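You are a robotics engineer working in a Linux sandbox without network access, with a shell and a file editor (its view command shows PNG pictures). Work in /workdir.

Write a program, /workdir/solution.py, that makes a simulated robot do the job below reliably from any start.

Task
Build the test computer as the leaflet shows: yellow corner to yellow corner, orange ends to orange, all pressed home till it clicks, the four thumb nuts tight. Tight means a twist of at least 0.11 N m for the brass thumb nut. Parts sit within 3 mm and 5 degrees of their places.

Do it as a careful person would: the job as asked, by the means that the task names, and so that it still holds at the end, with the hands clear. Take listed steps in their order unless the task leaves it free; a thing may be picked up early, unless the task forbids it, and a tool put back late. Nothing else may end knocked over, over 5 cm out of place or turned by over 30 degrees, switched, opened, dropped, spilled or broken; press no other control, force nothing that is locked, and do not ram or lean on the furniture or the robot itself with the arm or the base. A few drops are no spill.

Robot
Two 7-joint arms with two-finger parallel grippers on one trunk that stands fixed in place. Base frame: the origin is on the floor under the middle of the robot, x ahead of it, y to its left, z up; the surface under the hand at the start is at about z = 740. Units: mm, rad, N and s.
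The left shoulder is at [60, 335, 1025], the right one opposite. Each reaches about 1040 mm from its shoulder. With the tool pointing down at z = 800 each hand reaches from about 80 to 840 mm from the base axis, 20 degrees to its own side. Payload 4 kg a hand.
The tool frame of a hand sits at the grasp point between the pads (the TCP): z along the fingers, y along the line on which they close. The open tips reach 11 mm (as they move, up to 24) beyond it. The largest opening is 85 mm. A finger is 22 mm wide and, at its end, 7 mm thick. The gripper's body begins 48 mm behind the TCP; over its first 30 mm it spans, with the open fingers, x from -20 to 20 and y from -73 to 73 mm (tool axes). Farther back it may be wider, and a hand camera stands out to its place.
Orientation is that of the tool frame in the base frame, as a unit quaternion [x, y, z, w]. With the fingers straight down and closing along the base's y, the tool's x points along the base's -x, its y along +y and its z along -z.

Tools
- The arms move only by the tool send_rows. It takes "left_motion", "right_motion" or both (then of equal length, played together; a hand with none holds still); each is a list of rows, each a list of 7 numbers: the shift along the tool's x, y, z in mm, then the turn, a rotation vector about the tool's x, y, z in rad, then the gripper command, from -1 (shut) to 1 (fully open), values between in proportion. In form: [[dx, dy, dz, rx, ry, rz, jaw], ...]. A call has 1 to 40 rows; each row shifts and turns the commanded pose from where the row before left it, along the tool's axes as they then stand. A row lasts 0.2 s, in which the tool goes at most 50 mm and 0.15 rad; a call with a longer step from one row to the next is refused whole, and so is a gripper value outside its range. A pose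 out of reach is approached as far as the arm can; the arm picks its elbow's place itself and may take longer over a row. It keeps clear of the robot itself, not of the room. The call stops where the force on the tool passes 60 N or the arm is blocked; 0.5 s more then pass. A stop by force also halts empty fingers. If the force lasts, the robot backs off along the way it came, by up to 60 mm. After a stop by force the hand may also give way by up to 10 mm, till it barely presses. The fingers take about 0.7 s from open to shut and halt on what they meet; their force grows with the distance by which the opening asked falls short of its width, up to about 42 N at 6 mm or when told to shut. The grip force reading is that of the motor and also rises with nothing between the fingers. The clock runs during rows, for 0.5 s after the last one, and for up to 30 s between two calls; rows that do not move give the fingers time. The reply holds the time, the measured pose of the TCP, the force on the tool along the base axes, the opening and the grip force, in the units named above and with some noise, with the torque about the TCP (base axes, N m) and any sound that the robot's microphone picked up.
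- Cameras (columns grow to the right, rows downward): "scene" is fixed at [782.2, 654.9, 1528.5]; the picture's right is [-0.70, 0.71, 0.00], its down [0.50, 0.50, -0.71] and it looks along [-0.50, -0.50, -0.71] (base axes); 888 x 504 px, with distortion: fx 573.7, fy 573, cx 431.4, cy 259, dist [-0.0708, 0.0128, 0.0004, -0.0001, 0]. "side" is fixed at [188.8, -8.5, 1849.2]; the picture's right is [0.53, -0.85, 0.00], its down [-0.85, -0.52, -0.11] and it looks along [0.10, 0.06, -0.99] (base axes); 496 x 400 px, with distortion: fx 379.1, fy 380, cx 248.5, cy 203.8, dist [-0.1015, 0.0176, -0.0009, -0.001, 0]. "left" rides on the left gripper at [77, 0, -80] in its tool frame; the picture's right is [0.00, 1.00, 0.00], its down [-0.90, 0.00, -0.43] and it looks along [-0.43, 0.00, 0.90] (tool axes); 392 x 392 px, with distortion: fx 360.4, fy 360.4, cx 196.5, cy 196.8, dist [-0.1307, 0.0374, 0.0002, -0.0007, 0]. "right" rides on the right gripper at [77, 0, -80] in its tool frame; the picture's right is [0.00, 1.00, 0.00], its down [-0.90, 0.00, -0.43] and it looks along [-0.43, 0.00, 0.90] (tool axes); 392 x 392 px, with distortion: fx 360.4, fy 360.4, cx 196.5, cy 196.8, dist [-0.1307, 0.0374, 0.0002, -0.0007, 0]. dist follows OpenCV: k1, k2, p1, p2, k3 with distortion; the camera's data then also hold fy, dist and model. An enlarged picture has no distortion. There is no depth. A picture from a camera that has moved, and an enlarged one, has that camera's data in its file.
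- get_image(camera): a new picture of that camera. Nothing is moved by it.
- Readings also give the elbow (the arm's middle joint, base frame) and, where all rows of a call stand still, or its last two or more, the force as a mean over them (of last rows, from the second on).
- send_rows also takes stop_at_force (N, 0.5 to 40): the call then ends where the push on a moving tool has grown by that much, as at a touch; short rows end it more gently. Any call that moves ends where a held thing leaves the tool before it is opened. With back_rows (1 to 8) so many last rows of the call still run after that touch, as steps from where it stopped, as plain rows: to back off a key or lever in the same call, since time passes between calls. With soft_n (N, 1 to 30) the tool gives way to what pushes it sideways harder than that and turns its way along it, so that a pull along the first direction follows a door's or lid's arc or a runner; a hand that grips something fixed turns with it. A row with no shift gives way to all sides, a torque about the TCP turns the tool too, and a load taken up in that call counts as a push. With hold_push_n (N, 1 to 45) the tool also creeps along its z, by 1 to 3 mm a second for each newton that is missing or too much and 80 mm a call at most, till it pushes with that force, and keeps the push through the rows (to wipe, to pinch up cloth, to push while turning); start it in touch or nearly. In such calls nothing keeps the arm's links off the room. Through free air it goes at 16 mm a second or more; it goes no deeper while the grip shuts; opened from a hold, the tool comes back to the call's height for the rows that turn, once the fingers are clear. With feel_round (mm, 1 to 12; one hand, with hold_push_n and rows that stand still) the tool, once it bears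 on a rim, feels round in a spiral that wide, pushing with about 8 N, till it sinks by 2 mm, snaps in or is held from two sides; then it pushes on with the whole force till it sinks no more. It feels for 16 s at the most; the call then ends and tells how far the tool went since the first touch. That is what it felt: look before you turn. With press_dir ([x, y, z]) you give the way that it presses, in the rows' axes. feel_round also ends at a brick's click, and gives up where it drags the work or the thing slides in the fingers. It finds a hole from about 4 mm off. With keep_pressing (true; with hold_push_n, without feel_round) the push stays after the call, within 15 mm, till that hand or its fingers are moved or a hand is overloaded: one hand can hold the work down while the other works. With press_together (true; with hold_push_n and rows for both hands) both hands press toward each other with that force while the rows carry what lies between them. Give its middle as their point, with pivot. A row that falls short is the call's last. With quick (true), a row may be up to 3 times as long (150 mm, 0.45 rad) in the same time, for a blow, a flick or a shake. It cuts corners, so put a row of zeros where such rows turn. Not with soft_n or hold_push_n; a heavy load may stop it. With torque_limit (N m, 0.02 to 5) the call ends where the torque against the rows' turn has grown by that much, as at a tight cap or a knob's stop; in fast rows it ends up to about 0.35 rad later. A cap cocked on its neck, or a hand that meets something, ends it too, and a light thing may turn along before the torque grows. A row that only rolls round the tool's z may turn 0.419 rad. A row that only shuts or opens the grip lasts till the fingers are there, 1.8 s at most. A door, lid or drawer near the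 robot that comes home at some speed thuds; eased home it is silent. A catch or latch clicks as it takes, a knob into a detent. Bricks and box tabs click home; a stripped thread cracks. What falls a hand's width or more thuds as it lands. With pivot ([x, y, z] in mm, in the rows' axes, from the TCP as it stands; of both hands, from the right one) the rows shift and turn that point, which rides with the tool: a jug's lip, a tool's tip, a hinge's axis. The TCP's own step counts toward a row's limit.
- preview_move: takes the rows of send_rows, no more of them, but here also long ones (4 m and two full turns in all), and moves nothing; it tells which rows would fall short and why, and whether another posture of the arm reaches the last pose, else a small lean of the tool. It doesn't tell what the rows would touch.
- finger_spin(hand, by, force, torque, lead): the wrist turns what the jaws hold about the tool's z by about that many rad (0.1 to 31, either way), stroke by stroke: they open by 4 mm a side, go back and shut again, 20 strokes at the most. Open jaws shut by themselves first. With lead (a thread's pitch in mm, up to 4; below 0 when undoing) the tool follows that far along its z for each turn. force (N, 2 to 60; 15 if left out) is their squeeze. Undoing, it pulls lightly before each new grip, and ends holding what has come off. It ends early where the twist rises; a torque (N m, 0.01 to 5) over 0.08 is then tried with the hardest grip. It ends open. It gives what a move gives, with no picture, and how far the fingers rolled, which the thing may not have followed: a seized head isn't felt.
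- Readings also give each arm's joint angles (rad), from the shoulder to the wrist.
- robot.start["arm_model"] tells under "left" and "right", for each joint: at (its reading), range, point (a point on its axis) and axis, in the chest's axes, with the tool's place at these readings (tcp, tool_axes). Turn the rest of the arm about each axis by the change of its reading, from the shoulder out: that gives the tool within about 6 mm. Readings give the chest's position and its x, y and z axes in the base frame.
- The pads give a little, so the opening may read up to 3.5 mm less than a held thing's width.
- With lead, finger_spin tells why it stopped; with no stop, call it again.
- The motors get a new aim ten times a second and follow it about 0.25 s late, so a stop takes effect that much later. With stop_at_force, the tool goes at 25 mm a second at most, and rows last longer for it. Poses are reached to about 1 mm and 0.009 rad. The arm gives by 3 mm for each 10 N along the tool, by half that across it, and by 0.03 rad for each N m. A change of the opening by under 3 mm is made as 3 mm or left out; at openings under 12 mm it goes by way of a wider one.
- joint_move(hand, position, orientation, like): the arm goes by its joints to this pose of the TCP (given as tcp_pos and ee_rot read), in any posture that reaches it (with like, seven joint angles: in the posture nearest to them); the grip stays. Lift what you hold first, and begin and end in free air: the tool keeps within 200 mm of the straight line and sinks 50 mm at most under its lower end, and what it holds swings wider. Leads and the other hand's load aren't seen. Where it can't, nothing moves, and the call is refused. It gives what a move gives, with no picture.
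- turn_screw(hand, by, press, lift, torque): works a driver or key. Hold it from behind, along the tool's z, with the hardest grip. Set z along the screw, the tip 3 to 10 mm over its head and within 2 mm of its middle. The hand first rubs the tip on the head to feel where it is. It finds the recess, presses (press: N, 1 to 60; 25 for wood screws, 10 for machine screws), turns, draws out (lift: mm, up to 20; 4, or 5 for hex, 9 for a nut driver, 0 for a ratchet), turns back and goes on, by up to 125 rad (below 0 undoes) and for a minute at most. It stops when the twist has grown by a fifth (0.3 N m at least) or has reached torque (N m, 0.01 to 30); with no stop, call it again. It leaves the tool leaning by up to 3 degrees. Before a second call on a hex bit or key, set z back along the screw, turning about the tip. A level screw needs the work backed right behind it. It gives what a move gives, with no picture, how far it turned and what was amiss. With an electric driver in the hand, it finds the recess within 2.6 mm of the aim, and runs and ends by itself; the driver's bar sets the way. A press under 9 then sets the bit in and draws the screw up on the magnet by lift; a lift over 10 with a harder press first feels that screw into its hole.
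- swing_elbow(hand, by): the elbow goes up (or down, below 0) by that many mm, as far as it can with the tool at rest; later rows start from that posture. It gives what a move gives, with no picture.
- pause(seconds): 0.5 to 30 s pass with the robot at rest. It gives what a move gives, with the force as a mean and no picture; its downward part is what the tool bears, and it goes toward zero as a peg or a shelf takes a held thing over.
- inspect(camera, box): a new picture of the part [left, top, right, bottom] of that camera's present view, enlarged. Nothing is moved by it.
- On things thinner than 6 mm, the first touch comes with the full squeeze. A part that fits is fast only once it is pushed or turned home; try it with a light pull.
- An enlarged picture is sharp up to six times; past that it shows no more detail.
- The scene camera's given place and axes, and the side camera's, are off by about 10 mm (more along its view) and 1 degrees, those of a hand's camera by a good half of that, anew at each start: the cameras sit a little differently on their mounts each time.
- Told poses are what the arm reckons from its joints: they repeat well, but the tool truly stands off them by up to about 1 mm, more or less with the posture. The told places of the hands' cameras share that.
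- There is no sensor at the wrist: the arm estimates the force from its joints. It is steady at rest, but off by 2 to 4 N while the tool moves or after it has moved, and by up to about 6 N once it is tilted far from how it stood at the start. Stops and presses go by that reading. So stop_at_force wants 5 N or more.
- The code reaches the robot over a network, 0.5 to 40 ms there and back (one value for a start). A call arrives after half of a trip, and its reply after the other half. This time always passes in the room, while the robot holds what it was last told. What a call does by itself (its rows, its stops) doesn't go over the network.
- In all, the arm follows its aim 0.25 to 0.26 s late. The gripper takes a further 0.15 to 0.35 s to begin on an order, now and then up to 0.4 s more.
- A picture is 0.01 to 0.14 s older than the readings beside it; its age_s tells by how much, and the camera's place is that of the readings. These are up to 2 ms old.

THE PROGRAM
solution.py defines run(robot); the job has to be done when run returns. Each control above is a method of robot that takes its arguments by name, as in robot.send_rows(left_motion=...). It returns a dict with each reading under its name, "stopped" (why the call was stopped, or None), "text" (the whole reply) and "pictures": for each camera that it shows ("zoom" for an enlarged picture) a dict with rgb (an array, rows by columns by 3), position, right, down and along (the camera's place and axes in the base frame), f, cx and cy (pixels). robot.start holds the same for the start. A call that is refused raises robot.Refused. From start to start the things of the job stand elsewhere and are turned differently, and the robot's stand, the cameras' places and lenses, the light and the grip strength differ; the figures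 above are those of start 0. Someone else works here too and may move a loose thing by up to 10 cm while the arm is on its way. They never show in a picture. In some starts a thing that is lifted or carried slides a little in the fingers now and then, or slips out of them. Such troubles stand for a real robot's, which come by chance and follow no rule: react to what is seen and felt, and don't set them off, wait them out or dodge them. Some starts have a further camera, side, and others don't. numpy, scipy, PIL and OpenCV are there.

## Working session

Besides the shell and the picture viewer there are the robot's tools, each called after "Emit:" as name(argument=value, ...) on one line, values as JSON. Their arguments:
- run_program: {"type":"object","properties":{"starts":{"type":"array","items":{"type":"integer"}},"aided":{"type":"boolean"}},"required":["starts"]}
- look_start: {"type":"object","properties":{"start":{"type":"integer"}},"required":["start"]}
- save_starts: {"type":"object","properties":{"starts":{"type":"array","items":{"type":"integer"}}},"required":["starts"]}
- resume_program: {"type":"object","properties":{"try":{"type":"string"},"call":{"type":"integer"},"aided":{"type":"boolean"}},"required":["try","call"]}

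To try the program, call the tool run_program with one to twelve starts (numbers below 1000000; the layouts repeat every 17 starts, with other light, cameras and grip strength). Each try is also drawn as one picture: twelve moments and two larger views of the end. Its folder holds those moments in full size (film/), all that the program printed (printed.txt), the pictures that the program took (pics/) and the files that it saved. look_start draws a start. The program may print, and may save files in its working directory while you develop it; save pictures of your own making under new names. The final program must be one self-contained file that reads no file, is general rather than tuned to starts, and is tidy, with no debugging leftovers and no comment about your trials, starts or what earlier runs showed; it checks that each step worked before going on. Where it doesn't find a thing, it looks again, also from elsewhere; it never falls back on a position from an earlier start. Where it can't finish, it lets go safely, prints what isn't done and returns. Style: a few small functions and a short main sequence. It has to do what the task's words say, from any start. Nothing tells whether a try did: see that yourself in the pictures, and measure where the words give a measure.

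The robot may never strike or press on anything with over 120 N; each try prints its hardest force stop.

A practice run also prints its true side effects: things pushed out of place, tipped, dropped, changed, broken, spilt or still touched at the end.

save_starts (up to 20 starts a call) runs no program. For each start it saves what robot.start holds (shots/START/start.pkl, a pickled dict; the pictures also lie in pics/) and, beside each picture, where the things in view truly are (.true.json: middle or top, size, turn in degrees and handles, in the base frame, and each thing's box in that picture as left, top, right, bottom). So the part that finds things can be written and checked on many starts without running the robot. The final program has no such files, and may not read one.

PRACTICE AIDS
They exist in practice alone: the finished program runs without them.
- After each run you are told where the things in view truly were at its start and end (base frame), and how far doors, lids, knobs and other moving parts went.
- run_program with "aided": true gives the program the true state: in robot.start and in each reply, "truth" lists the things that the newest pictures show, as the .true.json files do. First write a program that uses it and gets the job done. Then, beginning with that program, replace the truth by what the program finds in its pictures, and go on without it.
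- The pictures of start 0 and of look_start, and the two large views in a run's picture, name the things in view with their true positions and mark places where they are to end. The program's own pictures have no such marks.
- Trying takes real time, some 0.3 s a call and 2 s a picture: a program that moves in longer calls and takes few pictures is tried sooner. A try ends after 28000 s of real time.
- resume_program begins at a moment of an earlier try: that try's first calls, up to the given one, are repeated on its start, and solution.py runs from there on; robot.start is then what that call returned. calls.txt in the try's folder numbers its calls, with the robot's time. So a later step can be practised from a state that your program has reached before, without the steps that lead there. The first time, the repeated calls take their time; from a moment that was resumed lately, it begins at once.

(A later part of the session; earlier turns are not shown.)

View /workdir/w/a.png

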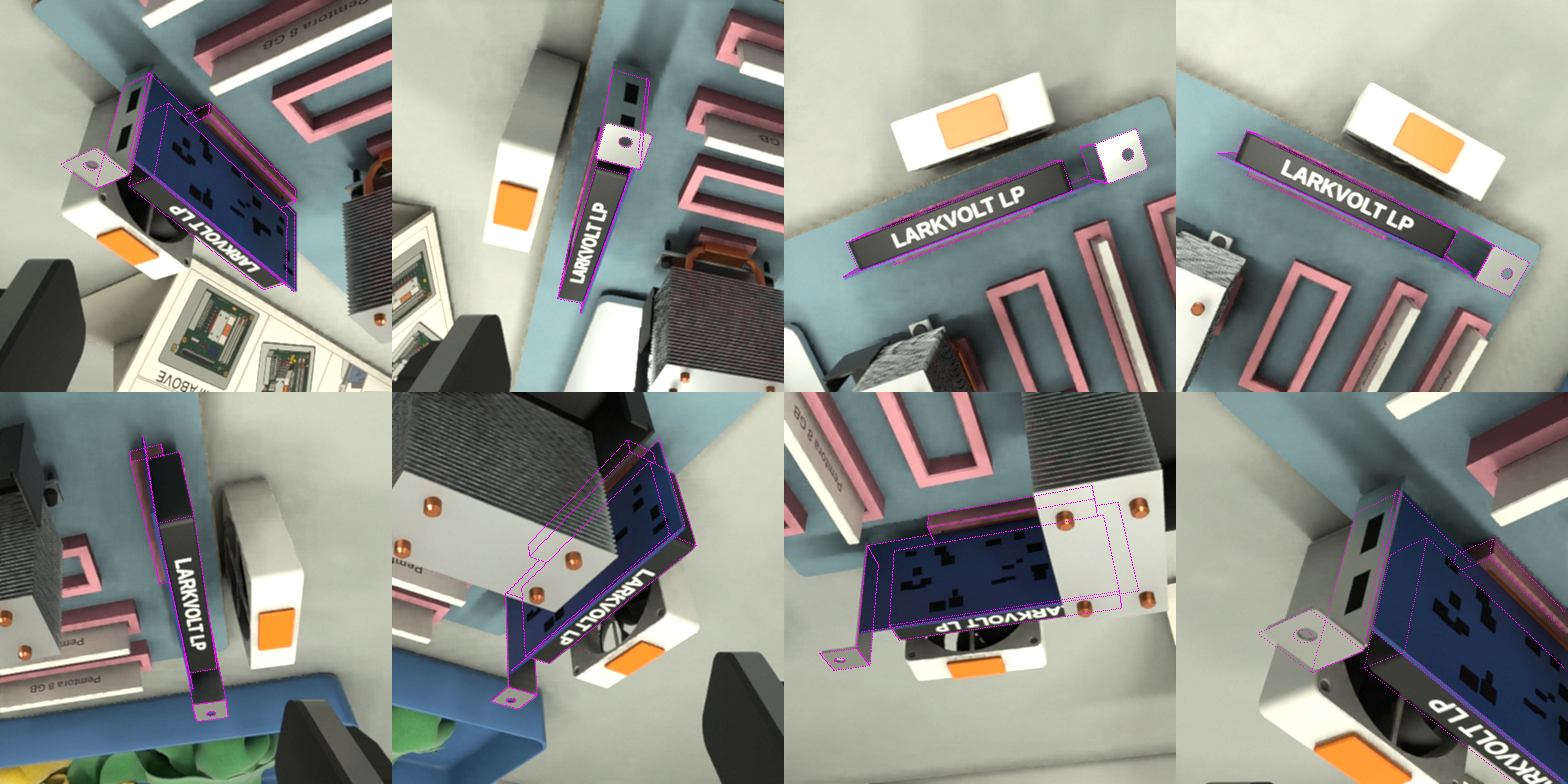

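```bash
cd /workdir; ls; ls w w/src
```

```text
__pycache__
pics
runs
shots
solution.py
start0
w
w:
__pycache__
a.png
b.png
board.pkl
board2.pkl
build.sh
dev.py
e1.py
e2.py
e3.py
lib0.py
mm.pkl
mont.py
mountL0.npy
mount_008_start0_L.npy
mount_008_start11_L.npy
sc0.png
sc1.png
sc2.png
sc3.png
src
t1.py
t2.py
t3.py
t4.py
t5.py
t6.py
t7.py
t8.py
tools.py
tr.py

w/src:
a_geometry.py
b_models.py
c_vision.py
d_arm.py
```

```bash
cd /workdir; cat w/src/a_geometry.py w/src/b_models.py
```

```text
import functools
import itertools

import cv2
import numpy as np
from scipy.spatial.transform import Rotation


class Trouble(Exception):
    """A step did not come out as it should."""


# ---------------------------------------------------------------- poses (4 x 4 matrices, mm)

def shift(x=0.0, y=0.0, z=0.0):
    T = np.eye(4)
    T[:3, 3] = x, y, z
    return T


def twist(v):
    """The pose with shift v[:3] and rotation vector v[3:]."""
    T = shift(*v[:3])
    T[:3, :3] = cv2.Rodrigues(np.array(v[3:6], float))[0]
    return T


def untwist(T):
    return np.r_[T[:3, 3], Rotation.from_matrix(T[:3, :3]).as_rotvec()]


def turn(axis, degrees):
    return twist(np.radians(degrees) * np.eye(6)[3 + "xyz".index(axis)])


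def inv(T):
    back = np.eye(4)
    back[:3, :3] = T[:3, :3].T
    back[:3, 3] = -T[:3, 3] @ T[:3, :3]
    return back


def carry(T, points):
    return np.asarray(points, float) @ T[:3, :3].T + T[:3, 3]


def apart(A, B):
    """Distance (mm) and angle (degrees) between two poses."""
    v = untwist(inv(A) @ B)
    return np.linalg.norm(v[:3]), np.degrees(np.linalg.norm(v[3:]))


def unit(v):
    return v / np.maximum(np.linalg.norm(v, axis=-1, keepdims=True), 1e-9)


DOWN = turn("y", 180)


# ---------------------------------------------------------------- solids made of boxes and upright rods

def box(x, y, z):
    """A box; each extent is a (from, to) pair, or a width centred on zero."""
    lo, hi = np.array([e if isinstance(e, tuple) else (-e / 2, e / 2) for e in (x, y, z)], float).T
    return np.r_[(lo + hi) / 2, np.abs(hi - lo) / 2, 0]


def block(x, y, dx, dy, z):
    return box((x - dx / 2, x + dx / 2), (y - dy / 2, y + dy / 2), z)


def rod(x, y, diameter, z):
    return np.r_[block(x, y, diameter, diameter, z)[:6], 1]


CORNERS = np.array(list(itertools.product((-1, 1), repeat=3)), float)


class Solid:
    """Pieces fill space; marks only add edges to be seen, such as prints and the mouths of slots."""

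    def __init__(self, pieces, marks=(), spacing=1.0):
        self.pieces, self.drawn, self.spacing = np.array(pieces), np.array([*pieces, *marks]), spacing
        self.corners = (self.pieces[:, None, :3] + CORNERS * self.pieces[:, None, 3:6]).reshape(-1, 3)
        self.middle = (self.corners.min(0) + self.corners.max(0)) / 2
        self.radius = np.linalg.norm(self.corners - self.middle, axis=1).max()

    def edges(self):
        """Rows of piece number, place in the piece (-1..1), direction, and side for a rod's flank."""
        rows = []
        for k, piece in enumerate(self.drawn):
            half = piece[3:6]
            ends = [(-1, 1) if h else (1,) for h in half]
            if piece[6]:
                rim = np.pi * self.spread(np.pi * half[0])
                rows += [(k, np.cos(a), np.sin(a), z, -np.sin(a), np.cos(a), 0, 0) for z in ends[2] for a in rim]
                rows += [(k, 0, 0, z, 0, 0, 1, side) for side in (-1, 1) for z in self.spread(half[2])]
                continue
            for axis in range(3):
                places = itertools.product(*[self.spread(half[i]) if i == axis else ends[i] for i in range(3)])
                rows += [(k, *place, *np.eye(3)[axis], 0) for place in places]
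        return np.array(rows)

    def spread(self, half):
        n = round(2 * half / self.spacing)
        return (np.arange(n) + 0.5) * 2 / max(n, 1) - 1

    def edge_points(self, rows, eye):
        """Where these edge rows lie as seen from the eye, or from each of several eyes."""
        piece = self.drawn[rows[:, 0].astype(int)]
        way = eye[..., None, :2] - piece[:, :2]
        flank = np.arccos(np.minimum(1, piece[:, 3] / (np.linalg.norm(way, axis=-1) + 1e-6)))
        a = np.arctan2(way[..., 1], way[..., 0]) + rows[:, 7] * flank
        return piece[:, :3] + piece[:, 3:6] * (rows[:, 1:4] + np.stack([np.cos(a), np.sin(a), 0 * a], -1) * np.abs(rows[:, 7:]))

    def hides(self, points, eye, grow=-0.03):
        """Which points have a piece between them and the eye."""
        points, way = (np.moveaxis(a, -1, 0).astype(np.float32) for a in (points, eye - points + 1e-5))
        hidden = np.zeros(points.shape[1:], bool)
        for piece in self.pieces.astype(np.float32):
            start, half = [p - c for p, c in zip(points, piece)], piece[3:6] + np.float32(grow)
            spans = [(-s / w, h / np.abs(w)) for s, w, h in zip(start, way, half)]
            if piece[6]:
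                a = way[0] ** 2 + way[1] ** 2
                square = half[0] ** 2 * a - (start[0] * way[1] - start[1] * way[0]) ** 2
                spans[:2] = [(-(start[0] * way[0] + start[1] * way[1]) / a, np.sign(square) * np.sqrt(np.abs(square)) / a)]
            enter = functools.reduce(np.maximum, [mid - reach for mid, reach in spans], 0)
            hidden |= enter < functools.reduce(np.minimum, [mid + reach for mid, reach in spans], 1)
        return hidden

    def at(self, T):
        """The pieces as rows of middle, half sizes and axes, in the frame that T leads to."""
        return np.c_[carry(T, self.pieces[:, :3]), self.pieces[:, 3:6], np.tile(T[:3, :3].T.ravel(), (len(self.pieces), 1))]


def gaps(first, second):
    """For each box of first, its least gap to the boxes of second (separating axes)."""
    between = second[None, :, :3] - first[:, None, :3]
    size = np.linalg.norm(first[:, 3:6], axis=1)[:, None] + np.linalg.norm(second[:, 3:6], axis=1)
    gap = np.linalg.norm(between, axis=2) - size
    i, j = np.nonzero(gap < 30)
    A, B = first[i, 6:].reshape(-1, 3, 3), second[j, 6:].reshape(-1, 3, 3)
    axes = unit(np.concatenate([A, B, np.cross(A[:, :, None], B[:, None] + 1e-5).reshape(-1, 9, 3)], axis=1))
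    spans = np.abs(axes @ A.transpose(0, 2, 1)) @ first[i, 3:6, None] + np.abs(axes @ B.transpose(0, 2, 1)) @ second[j, 3:6, None]
    gap[i, j] = (np.abs(axes @ between[i, j, :, None]) - spans).max(axis=(1, 2), initial=-np.inf)
    return gap.min(axis=1, initial=np.inf)


# ---------------------------------------------------------------- the gripper, in the tool's frame

def tip_reach(opening):
    return np.sqrt(57.49 ** 2 - (opening / 2 - 5.6) ** 2) - 33


@functools.cache
def fingers(narrow, wide):
    """The room that the fingers take between two openings."""
    near, far, pieces = tip_reach(wide), tip_reach(narrow), []
    for s in (-1, 1):
        inner, outer = s * narrow / 2, s * wide / 2
        pieces += [box(22, (inner, outer + s * 6.5), (near - 38, far - 3)),
                   box(16, (inner, outer + s * 6.5), (far - 3, far)),
                   box(15, (inner + s, outer + s * 14), (near - 44, far - 7)),
                   box(38, (inner, outer + s * 35), (-50, far - 43))]
    return Solid(pieces)


WRIST = Solid([box(40, 150, (-110, -40)), box(78, 90, (-150, -76)), box((-58, 0), 50, (-150, -84)),
               box((0, 106), 46, (-135, -72)), box(110, 110, (-310, -140))])
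PAD_AXES = turn("x", 90)
OPEN_PADS = Solid([piece for s in (-1, 1) for piece in (
    box(22, (-26.5, 6), (s * 42.6, s * 44.1)), box(22, (-26.5, 6), (s * 44.1, s * 49.1)),
    box(12, (5.9, 11), (s * 42.6, s * 49.1)), *(rod(x, 6, 10, (s * 42.6, s * 49.1)) for x in (-6, 6)))], spacing=0.5)


# ---------------------------------------------------------------- the bench, in the frame of the seated board

TABLE, MAT = -38.2, -27.2
STUDS = [(52, -96), (86, 96), (-86, 96), (-86, -68)]
POST = (81.1, -116.1)
PLATE = Solid([box((-107.6, 127.6), (-146.6, 122.6), (-21.6, -13.6)), rod(*POST, 10.6, (-13.6, 79.3)), rod(*POST, 3.7, (79.3, 87.5)),
               *(rod(*stud, 8.4, (-13.6, -1.6)) for stud in STUDS), *(rod(*stud, 3.8, (-1.6, 8.2)) for stud in STUDS)],
              [block(0, y, 121, 41, (-13.6, -13.6)) for y in (-60, 0, 60)], 1.5)
HOLDERS = Solid([block(x, y, dx, dy, (MAT, MAT + height)) for x, y, dx, dy, height in (
    (-58.2, -207.1, 26, 26, 13.6), (-62.2, -289.1, 48, 48, 15), (-62.2, -372.1, 20, 20, 8.6), (-128.2, -207.1, 18, 36, 9),
    (-128.2, -262.1, 19, 27.5, 10), (-128.2, -317.1, 18, 25.5, 10), (-128.2, -372.1, 20, 27.5, 13), (54.8, -227.1, 44, 44, 8),
    (54.8, -295.1, 95, 40.5, 12), (44.3, -353.1, 148, 20, 14), (44.3, -401.1, 148, 20, 14), (147.8, -281, 20, 98, 10))])
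FLOORING = Solid([box((-200, 700), 2000, (-100, TABLE)), box((-160, 176), (-428, 408), (TABLE, MAT))])
FURNITURE = Solid([box((-140, 300), (-730, -488), (TABLE, 30)), box((-170, 330), (425, 750), (TABLE, 50)),
                   box((-200, 900), (-900, -735), (TABLE, 900)), box((-600, -208), 2000, (-100, -10))])
LEAFLET = Solid([box((0, 350), (-400, 340), (-100, 0))])
LEAFLET_PLACE = shift(190, 0, TABLE) @ turn("y", -57)
TRUNK = Solid([rod(60, 335, 110, (700, 1080)), rod(60, -335, 110, (700, 1080)), rod(0, 0, 90, (700, 1700))])


# ---------------------------------------------------------------- the parts, each upright with the end that goes in at z = 0

class Grip:
    """Where the tool stands in the part's frame, and the width between the pads."""

    def __init__(self, pose, width, cost):
        self.pose, self.width, self.cost = pose, width, cost


def grips(point, across, width, bite, leans=(0, 15, 30), cost=0):
    """Grips that close on the point, across z or across a bearing in degrees, with the tips bite mm past it."""
    base = shift(*point) @ (turn("x", 90) if across == "z" else turn("z", across - 90)) @ DOWN
    return [Grip(base @ turn("y", lean) @ turn("z", flip) @ shift(z=bite - tip_reach(width)), width, cost)
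            for lean in sorted({*leans, *(-a for a in leans)} - {-180}) for flip in (0, 180)]


class Part:
    """Seat is its place on the board, travel how far it slides in, home where its holder keeps it."""

    def __init__(self, name, solid, grips, seat, travel, home=None, turns=(0, 180)):
        self.name, self.solid, self.grips, self.travel, self.turns = name, solid, grips, travel, turns
        self.seat, self.home = shift(*seat), home and shift(*home)
        self.pose, self.seated = None, False


ROUND = range(0, 360, 30)
ANY_LEAN = (0, 15, 30, 45, 60, 75, 90, 120, 150, 180)
BOARD = Solid(
    [box(190, 210, (-1.6, 0)), block(-35.5, -92.6, 114.5, 23.4, (0, 32.5)), block(-34.2, -68.1, 84.5, 16.1, (0, 20.3)),
     block(-22, -5, 50.1, 50.1, (0, 3)), block(-84, 20, 9.6, 17.1, (0, 9.6)), block(47, -25, 8.7, 17.1, (0, 6.6)),
     block(40, -62, 6.4, 25, (0, 5.9)), block(47, 15, 18.1, 16.1, (0, 4)), block(72, -14.5, 7.8, 89.2, (0, 11)),
     block(83, 66, 7.7, 15.1, (0, 6.6)), block(-16, 97, 52.2, 10.2, (0, 12.5)), block(-27, -51.5, 78, 8, (0, 5)),
     *(rod(x, -5, 11.1, (0, 8)) for x in (-62, 18)), *(rod(47, y, 8.5, (0, 4)) for y in (1, 29)),
     *(block(-7, y, 144, 6.7, (0, 7)) for y in (54, 63.5, 73, 82.5)), *(rod(x, -42, 6, (0, 7)) for x in range(-62, 9, 10))],
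    [block(-22, -5, 36.2, 36.2, (3.1, 3.1)), block(-22, -5, 16, 12, (3.1, 3.1)), *(rod(*stud, 4.6, (0, 0)) for stud in STUDS)], 1.2)
NUT = Solid([rod(0, 0, 16, (4, 14)), rod(0, 0, 10, (0, 4))], [rod(0, 0, 4, (0, 14))], 0.4)
PROCESSOR = Solid([box(40, 40, (0, 1.3)), box(31.7, 31.7, (1.3, 5))], spacing=0.6)
FRAME = Solid([box(56.8, 56.8, (0, 6.8))], [box(34.7, 34.7, (6.8, 6.8))], 0.8)
HEAT_SINK = Solid([box(26, 36, (4, 7)), *(block(x, 0, 1.6, 36, (7, 18)) for x in np.linspace(-12.2, 12.2, 7)),
                   *(rod(0, y, 3.4, (0, 4)) for y in (-14, 14))], spacing=0.8)
WIRELESS = Solid([box(8.7, 29.6, (5.5, 33)), box(1.4, 18.6, (0, 5.5))], spacing=0.5)
SECURITY = Solid([box(5.6, 15.4, (6.5, 27.7)), box(3, 11.6, (0, 6.5))], spacing=0.4)
BEEPER = Solid([rod(0, 0, 12, (14.5, 24)), box(6, 12, (6.5, 14.5)), box(2.5, 10, (0, 6.5))], spacing=0.4)
BOOT_STICK = Solid([box(7.5, 16.4, (9, 46.7)), box(4.4, 12, (0, 9))], spacing=0.5)
MEMORY = Solid([box((-50, 66.3), 6, (6, 35)), box((-66.5, -50), 6, (6, 35)), box(129, 1.3, (0, 6))], spacing=1.0)
COOLER = Solid(
    [box(84, 40.2, (37.5, 107.9)), box(88, (20, 48.7), (29, 31)), box(92, 13.4, (16.8, 19)), box(34, 34, (5.9, 14)),
     *(piece for s in (-1, 1) for piece in (
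         block(s * 42.8, 34.3, 2.4, 28.8, (31, 68)), block(s * 38.6, 47.5, 10.8, 2.4, (31, 68)), rod(s * 40, 0, 4.2, (0.5, 16.8)),
         rod(s * 40, 0, 8.6, (19, 23)), rod(s * 28, 12, 5.9, (20, 109.6)), rod(s * 28, -12, 5.9, (20, 109.6))))], spacing=1.2)
FAN = Solid([box(79.2, 25, (0, 79.4)), box(32.2, 20, (79.4, 82.6))], spacing=1.0)
CARD = Solid([box(1.6, (-82, 68), (9, 64)), box((0.8, 16), (-64, 60), (11, 64)), box((-1, 18), (-83, -82), (9, 77)),
              box((-1, 19), (-101, -82), (76, 77)), box(1.6, 80, (0, 9))], [rod(9, -93, 5, (77, 77))], 1.2)


def kit_parts():
    """The parts in the leaflet's order."""
    def nut(x, y, z):
        return Part("thumb nut", NUT, [g for a in range(0, 180, 30) for g in grips((0, 0, 9), a, 16, 4, (0, 15, 30, 45, 60))], (x, y, z), 9, turns=ROUND)

    def memory(y, home):
        return Part("memory module", MEMORY, grips((0, 0, 26), 90, 6, 8), (-5, y, 1), 6, (44.8, home, MAT), (0,))

    return [
        Part("mainboard", BOARD, grips((-10, -92.6, 18), 90, 23.4, 12), (0, 0, 0), 10, turns=(0,)),
        *(nut(*stud, 0) for stud in STUDS[:3]),
        Part("processor", PROCESSOR, grips((0, 0, 3.2), 0, 32, 1.4, (0,)) + grips((0, 0, 3.2), 90, 32, 1.4, (0,)),
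             (-22, -5, 3), 3, (-58.2, -207.1, -13.6), (0,)),
        Part("socket frame", FRAME, [g for y in (-18, 18) for g in grips((0, y, 4), 0, 57, 2.5, (0,))] + grips((0, 0, 4), 90, 57, 1.5, (0,)),
             (-22, -5, 0.5), 6, (-62.2, -289.1, -17.2), (0, 90, 180, 270)),
        Part("chipset heat sink", HEAT_SINK, grips((0, 0, 12), 0, 26, 5, (0, 15, 30, 45)) + grips((0, 0, 12), 90, 36, 5, (0, 15, 30, 45)),
             (47, 15, 0), 4, (-62.2, -372.1, -22.6)),
        Part("wireless module", WIRELESS, grips((0, 0, 25), 0, 9, 8) + grips((0, 0, 20), 90, 30, 4, ANY_LEAN), (40, -62, 0.5), 5),
        Part("security module", SECURITY, grips((0, 0, 20), 0, 6, 7) + grips((0, 0, 20), 90, 16, 7), (47, -25, 0.5), 6, (-128.2, -262.1, -23.2)),
        Part("beeper module", BEEPER, [g for a in range(0, 180, 30) for g in grips((0, 0, 19), a, 12, 4, ANY_LEAN)], (83, 66, 0.5), 6),
        Part("boot stick", BOOT_STICK, grips((0, 0, 36), 0, 8, 10) + grips((0, 0, 36), 90, 17, 10), (-84, 20, 0.5), 9, (-128.2, -372.1, -23.2)),
        memory(63.5, -353.1), memory(82.5, -401.1),
        Part("tower cooler", COOLER, grips((0, 0, 92), 90, 40, 14), (-22, -5, 2.1), 6, (54.8, -227.1, -25.2), (0,)),
        Part("cooler fan", FAN, grips((0, 0, 68), 90, 25, 12) + grips((0, 0, 68), 0, 80, 12), (-22, 28.3, 33), 37, (54.8, -295.1, MAT)),
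        Part("video card", CARD, grips((7.6, -5, 52), 0, 17, 12), (72, -14.5, 2), 9, (147.8, -281, MAT), (0,)),
        nut(*POST, 80.3)]
```

```bash
cd /workdir; cat w/src/c_vision.py w/src/d_arm.py w/dev.py w/build.sh
```

```text
# ---------------------------------------------------------------- pictures

class View:
    """An enlarged picture with the true pose of its camera."""

    def __init__(self, picture, pose, screens=()):
        self.rgb, self.pose, self.screens = picture["rgb"], pose, list(screens)
        self.f, self.centre = picture["f"], np.array([picture["cx"], picture["cy"]]) - 0.5
        self.size = np.array(self.rgb.shape[1::-1])
        self.smooth = cv2.GaussianBlur(self.rgb.astype(np.float32), (0, 0), 0.9)
        self.slopes = [cv2.Sobel(self.smooth, -1, *d, scale=1 / 8) for d in ((1, 0), (0, 1))]

    def project(self, points):
        c = carry(inv(self.pose), points)
        return self.centre + self.f * c[..., :2] / np.maximum(c[..., 2:], 1.0)

    def inside(self, pixels, rim=3):
        return np.all((pixels > rim) & (pixels < self.size - 1 - rim), axis=-1)

    def on_level(self, pixels, z):
        """Where the rays through these pixels meet the height z."""
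        flat = (np.asarray(pixels) - self.centre) / self.f
        ray = np.concatenate([flat, flat[..., :1] * 0 + 1], axis=-1) @ self.pose[:3, :3].T
        return self.pose[:3, 3] + ray * (z - self.pose[2, 3]) / ray[..., 2:]

    def shows(self, points):
        """Which points are in the picture and not behind one of the known things."""
        shown = self.inside(self.project(points))
        for solid, T in self.screens:
            back = inv(T)
            shown[shown] = ~solid.hides(carry(back, points[shown]), carry(back, self.pose[:3, 3]), 0.15)
        return shown

    def visible_edges(self, solid, T):
        eye = carry(inv(T), self.pose[:3, 3])
        points = solid.edge_points(solid.edges, eye)
        shown = self.shows(carry(T, points))
        shown[shown] = ~solid.hides(points[shown], eye)
        return solid.edges[shown]

    def trace(self, solid, T, rows):
        """The points of these edge rows, their pixels and their normals in the picture."""
        points = carry(T, solid.edge_points(rows, carry(inv(T), self.pose[:3, 3])))
        pixels = self.project(points)
        along = unit(self.project(points + 0.1 * rows[:, 4:7] @ T[:3, :3].T) - pixels)
        return points, pixels, along[:, ::-1] * (1, -1)

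    def contrast(self, pixels, normals):
        """The slope of colour across the given normals, less that along the edges."""
        gx, gy = (sample(s, pixels) for s in self.slopes)
        nx, ny = normals[..., :1], normals[..., 1:]
        across, along = (np.sqrt(((gx * a + gy * b) ** 2).sum(-1)) for a, b in ((nx, ny), (ny, -nx)))
        return np.maximum(across - along, 0)

    def nearest_edges(self, pixels, normals, reach):
        """Per pixel, how far along its normal the likeliest edge lies, and how distinct that is."""
        steps = np.arange(-int(reach) - 2, int(reach) + 3, dtype=np.float32)
        c = self.contrast(pixels[:, None] + steps[:, None] * normals[:, None], normals[:, None])
        before, here, after = c[:, :-2], c[:, 1:-1], c[:, 2:]
        distinct = here / (here + FAINT) * ((here >= before) & (here > after))
        best = (distinct * np.exp(-(steps[1:-1] / reach) ** 2)).argmax(1)
        before, here, after, distinct = (a[np.arange(len(c)), best] for a in (before, here, after, distinct))
        return steps[1:-1][best] + np.clip((after - before) / (4 * here - 2 * before - 2 * after + 1e-6), -1, 1), distinct


FAINT = 4.0


def sample(image, pixels):
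    grid = np.asarray(pixels, np.float32).reshape(len(pixels), -1, 2)
    return cv2.remap(image, grid, None, cv2.INTER_LINEAR).reshape(*pixels.shape[:-1], *image.shape[2:])


def fit(solid, T, views, reach, loose=(20, 20, 20, 30, 30, 30), slack=0.02, rounds=8):
    """Pull the pose T until the solid's edges lie on those in the views; give it with the share of edges met.

    Edges are first sought within reach mm. The pose may leave T by about loose (mm and degrees, in its own
    axes), and each camera may be about slack mm beside its place.
    """
    first, offsets = T @ shift(*solid.middle), np.zeros((len(views), 2))
    stiff = np.r_[1 / np.square(np.r_[loose[:3], np.radians(loose[3:])]), np.full(offsets.size, slack ** -2.0)]
    met = np.zeros(2)
    for count, left in enumerate(np.linspace(1, 0, rounds)):
        if count % 4 == 0:
            edges = [view.visible_edges(solid, T) for view in views]
        centre = T @ shift(*solid.middle)
        H, g = np.diag(stiff), -stiff * np.r_[untwist(inv(first) @ centre), offsets.ravel()]
        met = np.zeros(2)
        for k, view in enumerate(views):
            if len(edges[k]) < 5:
                continue
            points, pixels, normals = view.trace(solid, T, edges[k])
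            ray = carry(inv(view.pose), points)
            scale = view.f / ray[:, 2].mean()
            window = 1.5 * max(reach * scale / 1.5, 1) ** left
            miss, distinct = view.nearest_edges(pixels + offsets[k] * scale, normals, window)
            pull = np.c_[normals, -(normals * ray[:, :2]).sum(1) / ray[:, 2]] * view.f / ray[:, 2:]
            pull = pull @ view.pose[:3, :3].T @ T[:3, :3]
            J = np.zeros((len(points), len(g)))
            J[:, :6] = np.c_[pull, np.cross(carry(inv(centre), points), pull)]
            J[:, 6 + 2 * k:8 + 2 * k] = normals * scale
            weight = distinct ** 2 / (1 + (2 * miss / window) ** 2) / (window ** 2 * 4)
            H, g = H + J.T @ (J * weight[:, None]), g + J.T @ (weight * miss)
            met += (distinct * np.exp(-(miss / max(1.5, 0.15 * scale)) ** 2)).sum(), len(points)
        step = np.linalg.solve(H, g)
        T, offsets = centre @ twist(step) @ shift(*-solid.middle), offsets + step[6:].reshape(-1, 2)
    return T, met[0] / max(met[1], 30)


def match_table(view, solid, poses, cell, span):
    """For each pose, how well its edges match the picture when shifted by up to span cells of so many mm."""
    middle = carry(poses[0], solid.middle)
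    size = cell * view.f / carry(inv(view.pose), middle)[2]
    kernel, pad = np.ones((int(size) // 2 * 2 + 1,) * 2, np.uint8), 2 * span + 1
    maps = []
    for a in np.arange(8) * np.pi / 8:
        across, along = (np.linalg.norm(view.slopes[0] * np.cos(b) + view.slopes[1] * np.sin(b), axis=2) for b in (a, a + np.pi / 2))
        strength = np.maximum(across - 1.5 * along, 0).astype(np.float32)
        spread = cv2.GaussianBlur(cv2.dilate(strength / (strength + 2 * FAINT), kernel), (0, 0), size / 2.5)
        maps.append(np.pad(cv2.resize(spread * 255, None, fx=1 / size, fy=1 / size, interpolation=cv2.INTER_AREA), pad).astype(np.uint8))
    windows = np.lib.stride_tricks.sliding_window_view(np.array(maps), (pad, pad), axis=(1, 2))
    rows = solid.edges[np.random.default_rng(0).permutation(len(solid.edges))[:200 if len(poses) > 99 else 2000]]
    R, t = poses[:, :3, :3], poses[:, None, :3, 3]
    eyes = (view.pose[:3, 3] - t) @ R
    points = solid.edge_points(rows, eyes[:, 0])
    shown = ~solid.hides(points, eyes)
    points = points @ R.transpose(0, 2, 1) + t
    shown[shown] = view.shows(points[shown])
    pixels = view.project(points)
    along = view.project(points + 0.1 * rows[:, 4:7] @ R.transpose(0, 2, 1)) - pixels
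    bins = np.round(np.arctan2(along[..., 0], -along[..., 1]) * 8 / np.pi).astype(int) % 8
    x, y = np.moveaxis(((pixels + 0.5) / size).astype(int) + span + 1, -1, 0)
    sums = [windows[bins[i, k], y[i, k], x[i, k]].sum(0) for i, k in enumerate(shown)]
    return np.array(sums) / 255, shown.sum(1), size


def search(solid, poses, views, reach, cell, best=8):
    """The poses, shifted by up to reach (mm in x, y, z), whose edges match the views best; with their scores."""
    poses = np.array(poses)
    moves = np.array(list(itertools.product(*[cell * np.arange(-(r // cell), r // cell + 1) for r in reach])))
    middle, total, count = carry(poses[0], solid.middle), 0, 0
    span = int(np.linalg.norm(moves, axis=1).max() / cell) + 1
    for view in views:
        table, number, size = match_table(view, solid, poses, cell, span)
        x, y = np.clip(np.round((view.project(middle + moves) - view.project(middle)) / size).astype(int) + span, 0, 2 * span).T
        total, count = total + table[:, y, x], count + number
    scores = total / (count[:, None] + 10)
    return [(shift(*moves[scores[i].argmax()]) @ poses[i], scores[i].max()) for i in np.argsort(-scores.max(1))[:best]]


# ---------------------------------------------------------------- one arm with its gripper and camera

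class Linkage:
    """The kinematics of one arm, in the base frame."""

    def __init__(self, start, side):
        model, chest = start["arm_model"][side], np.array(start["chest position"])
        self.zero, self.limits = np.array(model["at"]), np.array(model["range"])
        self.points, self.axes = np.array(model["point"]) + chest, unit(np.array(model["axis"]))
        self.tool = shift(*(chest + model["tcp"]))
        self.tool[:3, :3] = np.array(model["tool_axes"]).T
        self.shoulder = self.points[1]

    def forward(self, q):
        """The tool's pose, and a point and the direction of each joint's axis."""
        turns = Rotation.from_rotvec(self.axes * (q - self.zero)[:, None]).as_matrix()
        R, t, points, axes = np.eye(3), np.zeros(3), np.zeros((7, 3)), np.zeros((7, 3))
        for i in range(7):
            points[i], axes[i] = R @ self.points[i] + t, R @ self.axes[i]
            R = R @ turns[i]
            t = points[i] - R @ self.points[i]
        T = shift(*t)
        T[:3, :3] = R
        return T @ self.tool, points, axes

    def solve(self, T):
        """Joint angles with the elbow up that reach T well inside their ranges, or None."""
        wrist = carry(T, (0, 0, -310)) - self.shoulder
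        length = np.linalg.norm(wrist)
        if not 255 < length < 722:
            return None
        bend = np.arccos((length ** 2 - 421 ** 2 - 314 ** 2) / (2 * 421 * 314))
        lean = np.arccos(wrist[2] / length) - np.arcsin(314 * np.sin(bend) / length)
        q = np.array([np.arctan2(wrist[1], wrist[0]) * self.axes[0, 2], lean, 0, bend, 0, np.pi - lean - bend, 0])
        for _ in range(25):
            now, points, axes = self.forward(q)
            error = np.r_[(T[:3, 3] - now[:3, 3]) / 300, untwist(T @ inv(now))[3:]]
            if np.abs(error).max() < 1e-3:
                q = (q + np.pi) % (2 * np.pi) - np.pi
                if q[5] < 0:
                    q[4:] = (q[4:] * (1, -1, 1) + (2 * np.pi, np.pi, 2 * np.pi)) % (2 * np.pi) - np.pi
                room = np.minimum(q - self.limits[:, 0], self.limits[:, 1] - q)
                return q if np.all(room > (0.3, 0.2, 0, 0.04, 0.3, 0.1, 0.25)) and q[5] > 0.3 else None
            J = np.delete(np.c_[np.cross(axes, now[:3, 3] - points) / 300, axes], 2, axis=0)
            step = np.linalg.solve(J @ J.T + 1e-3 * np.eye(6), J @ error)
            q += np.insert(step / max(1, np.abs(step).max()), 2, 0)
        return None


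MOUNT = shift(77, 0, -80) @ turn("y", -25.45) @ turn("z", 90)


class Link:
    """The robot with its latest readings."""

    def __init__(self, robot):
        self.robot, self.readings = robot, robot.start

    def act(self, control, **arguments):
        try:
            self.readings = getattr(self.robot, control)(**arguments)
        except self.robot.Refused as refusal:
            raise Trouble(f"{control} was refused: {refusal}")
        return self.readings


class Hand:
    def __init__(self, link, side):
        self.link, self.side = link, side
        self.arm = Linkage(link.readings, side)
        self.lens = link.readings["pictures"][side]
        self.mount, self.opening = MOUNT, 85.0
        self.part = self.grip = None

    def read(self, name):
        return np.array(self.link.readings[f"{self.side}_{name}"], float)

    def tool(self):
        T = shift(*self.read("tcp_pos"))
        T[:3, :3] = Rotation.from_quat(self.read("ee_rot")).as_matrix()
        return T

    def send(self, steps, **options):
        rows = [[*map(float, step), self.opening / 42.5 - 1] for step in steps]
        return self.link.act("send_rows", **{f"{self.side}_motion": rows}, **options)

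    def follow(self, poses, stride=48, rest=1, **options):
        """Move through the poses; gives the last reply."""
        poses, steps = [self.tool(), *poses], []
        for A, B in zip(poses, poses[1:]):
            v = untwist(inv(A) @ B)
            n = int(max(np.linalg.norm(v[:3]) / stride, np.linalg.norm(v[3:]) / 0.145)) + 1
            steps += [np.r_[v[:3] / n @ twist(v * i / n)[:3, :3], v[3:] / n] for i in range(n)]
        steps += [np.zeros(6)] * rest
        for i in range(0, len(steps), 40):
            reply = self.send(steps[i:i + 40], **options)
            if reply["stopped"]:
                break
        return reply

    def way_to(self, T):
        """Tool poses on the way to T, along a straight line in joint angles."""
        q, goal = self.read("joint angles"), self.arm.solve(T)
        if goal is None:
            raise Trouble(f"out of the {self.side} arm's reach")
        fine = [self.arm.forward(q + (goal - q) * s)[0] for s in np.linspace(0, 1, 9)]
        n = int(max(max(d / 46, a / 8) for d, a in map(apart, fine, fine[1:])) * 8) + 1
        first, last = untwist(inv(fine[0]) @ self.tool()), untwist(inv(fine[-1]) @ T)
        return [self.arm.forward(q + (goal - q) * s)[0] @ twist(first + (last - first) * s) for s in np.linspace(0, 1, n + 1)[1:]]

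    def set_jaws(self, opening):
        self.opening = float(np.clip(opening, 0, 85))
        self.send([np.zeros(6)])

    def look(self, point, radius, screens=()):
        """An enlarged picture of a ball round the point."""
        ray = carry(inv(self.tool() @ self.mount), point)
        flat, (k1, k2) = ray[:2] / ray[2], self.lens["dist"][:2]
        square = min(flat @ flat, 1.0)
        centre = self.lens["f"] * flat * (1 + k1 * square + k2 * square ** 2) + (self.lens["cx"], self.lens["cy"])
        size = np.array(self.lens["rgb"].shape[1::-1])
        half = np.clip(self.lens["f"] * radius / ray[2], 32, size.min() / 2)
        centre = np.clip(centre, half, size - half)
        window = [int(round(v)) for v in (*(centre - half), *(centre + half))]
        picture = self.link.robot.inspect(camera=self.side, box=window)["pictures"]["zoom"]
        T = shift(*self.read("tcp_pos"))
        T[:3, :3] = Rotation.from_matrix(np.c_[picture["right"], picture["down"], picture["along"]] @ MOUNT[:3, :3].T).as_matrix()
        view = View(picture, T @ self.mount, screens)
        view.tool = T
        return view


def viewpoint(point, distance, bearing, slant):
    """The tool pose from which the camera sees the point, looking toward bearing at slant degrees from plumb."""
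    return shift(*point) @ turn("z", bearing) @ turn("y", -slant) @ DOWN @ turn("z", 90) @ shift(z=-distance) @ inv(MOUNT)


import pickle, time, os, sys
SHOTS = {}
LOG = open('log.txt', 'w')
def note(*a):
    with np.printoptions(precision=2, suppress=True, linewidth=200):
        print(*a, file=LOG, flush=True)
def keep(name, hand, view):
    SHOTS[name] = dict(rgb=view.rgb, f=view.f, cx=view.centre[0] + .5, cy=view.centre[1] + .5, tool=view.tool, side=hand.side, width=float(hand.read('width')), mount=hand.mount)
    return view
def save():
    pickle.dump(SHOTS, open('shots.pkl', 'wb'))
def dgo(hand, T, safe=900):
    try:
        r = hand.follow(hand.way_to(T), rest=2)
    except Trouble as t:
        note('dgo', t); return False
    note('dgo', hand.side, T[:3, 3], 'err', np.array(apart(T, hand.tool())), r['stopped'], hand.read('joint angles'), r['time_s'])
    return apart(T, hand.tool())[0] < 10
START = int(os.getcwd().split('start')[-1].split('_')[0]) if 'start' in os.getcwd() else 0
LAYOUT = START % 17
OFFSET = np.array({0:(0,0),3:(0,0),11:(0,0),4:(0,-150),5:(0,-150),6:(0,-150),15:(0,-150),16:(0,-200),9:(150,-350),12:(150,-450)}.get(LAYOUT,(0,-100))+(0,))
sys.path.insert(0,'/workdir/w')
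#!/bin/bash
# build.sh exp.py  -> solution.py = src + dev + exp
cd /workdir; cat w/src/[a-y]_*.py w/dev.py $1 > solution.py; python3 -m py_compile solution.py
```

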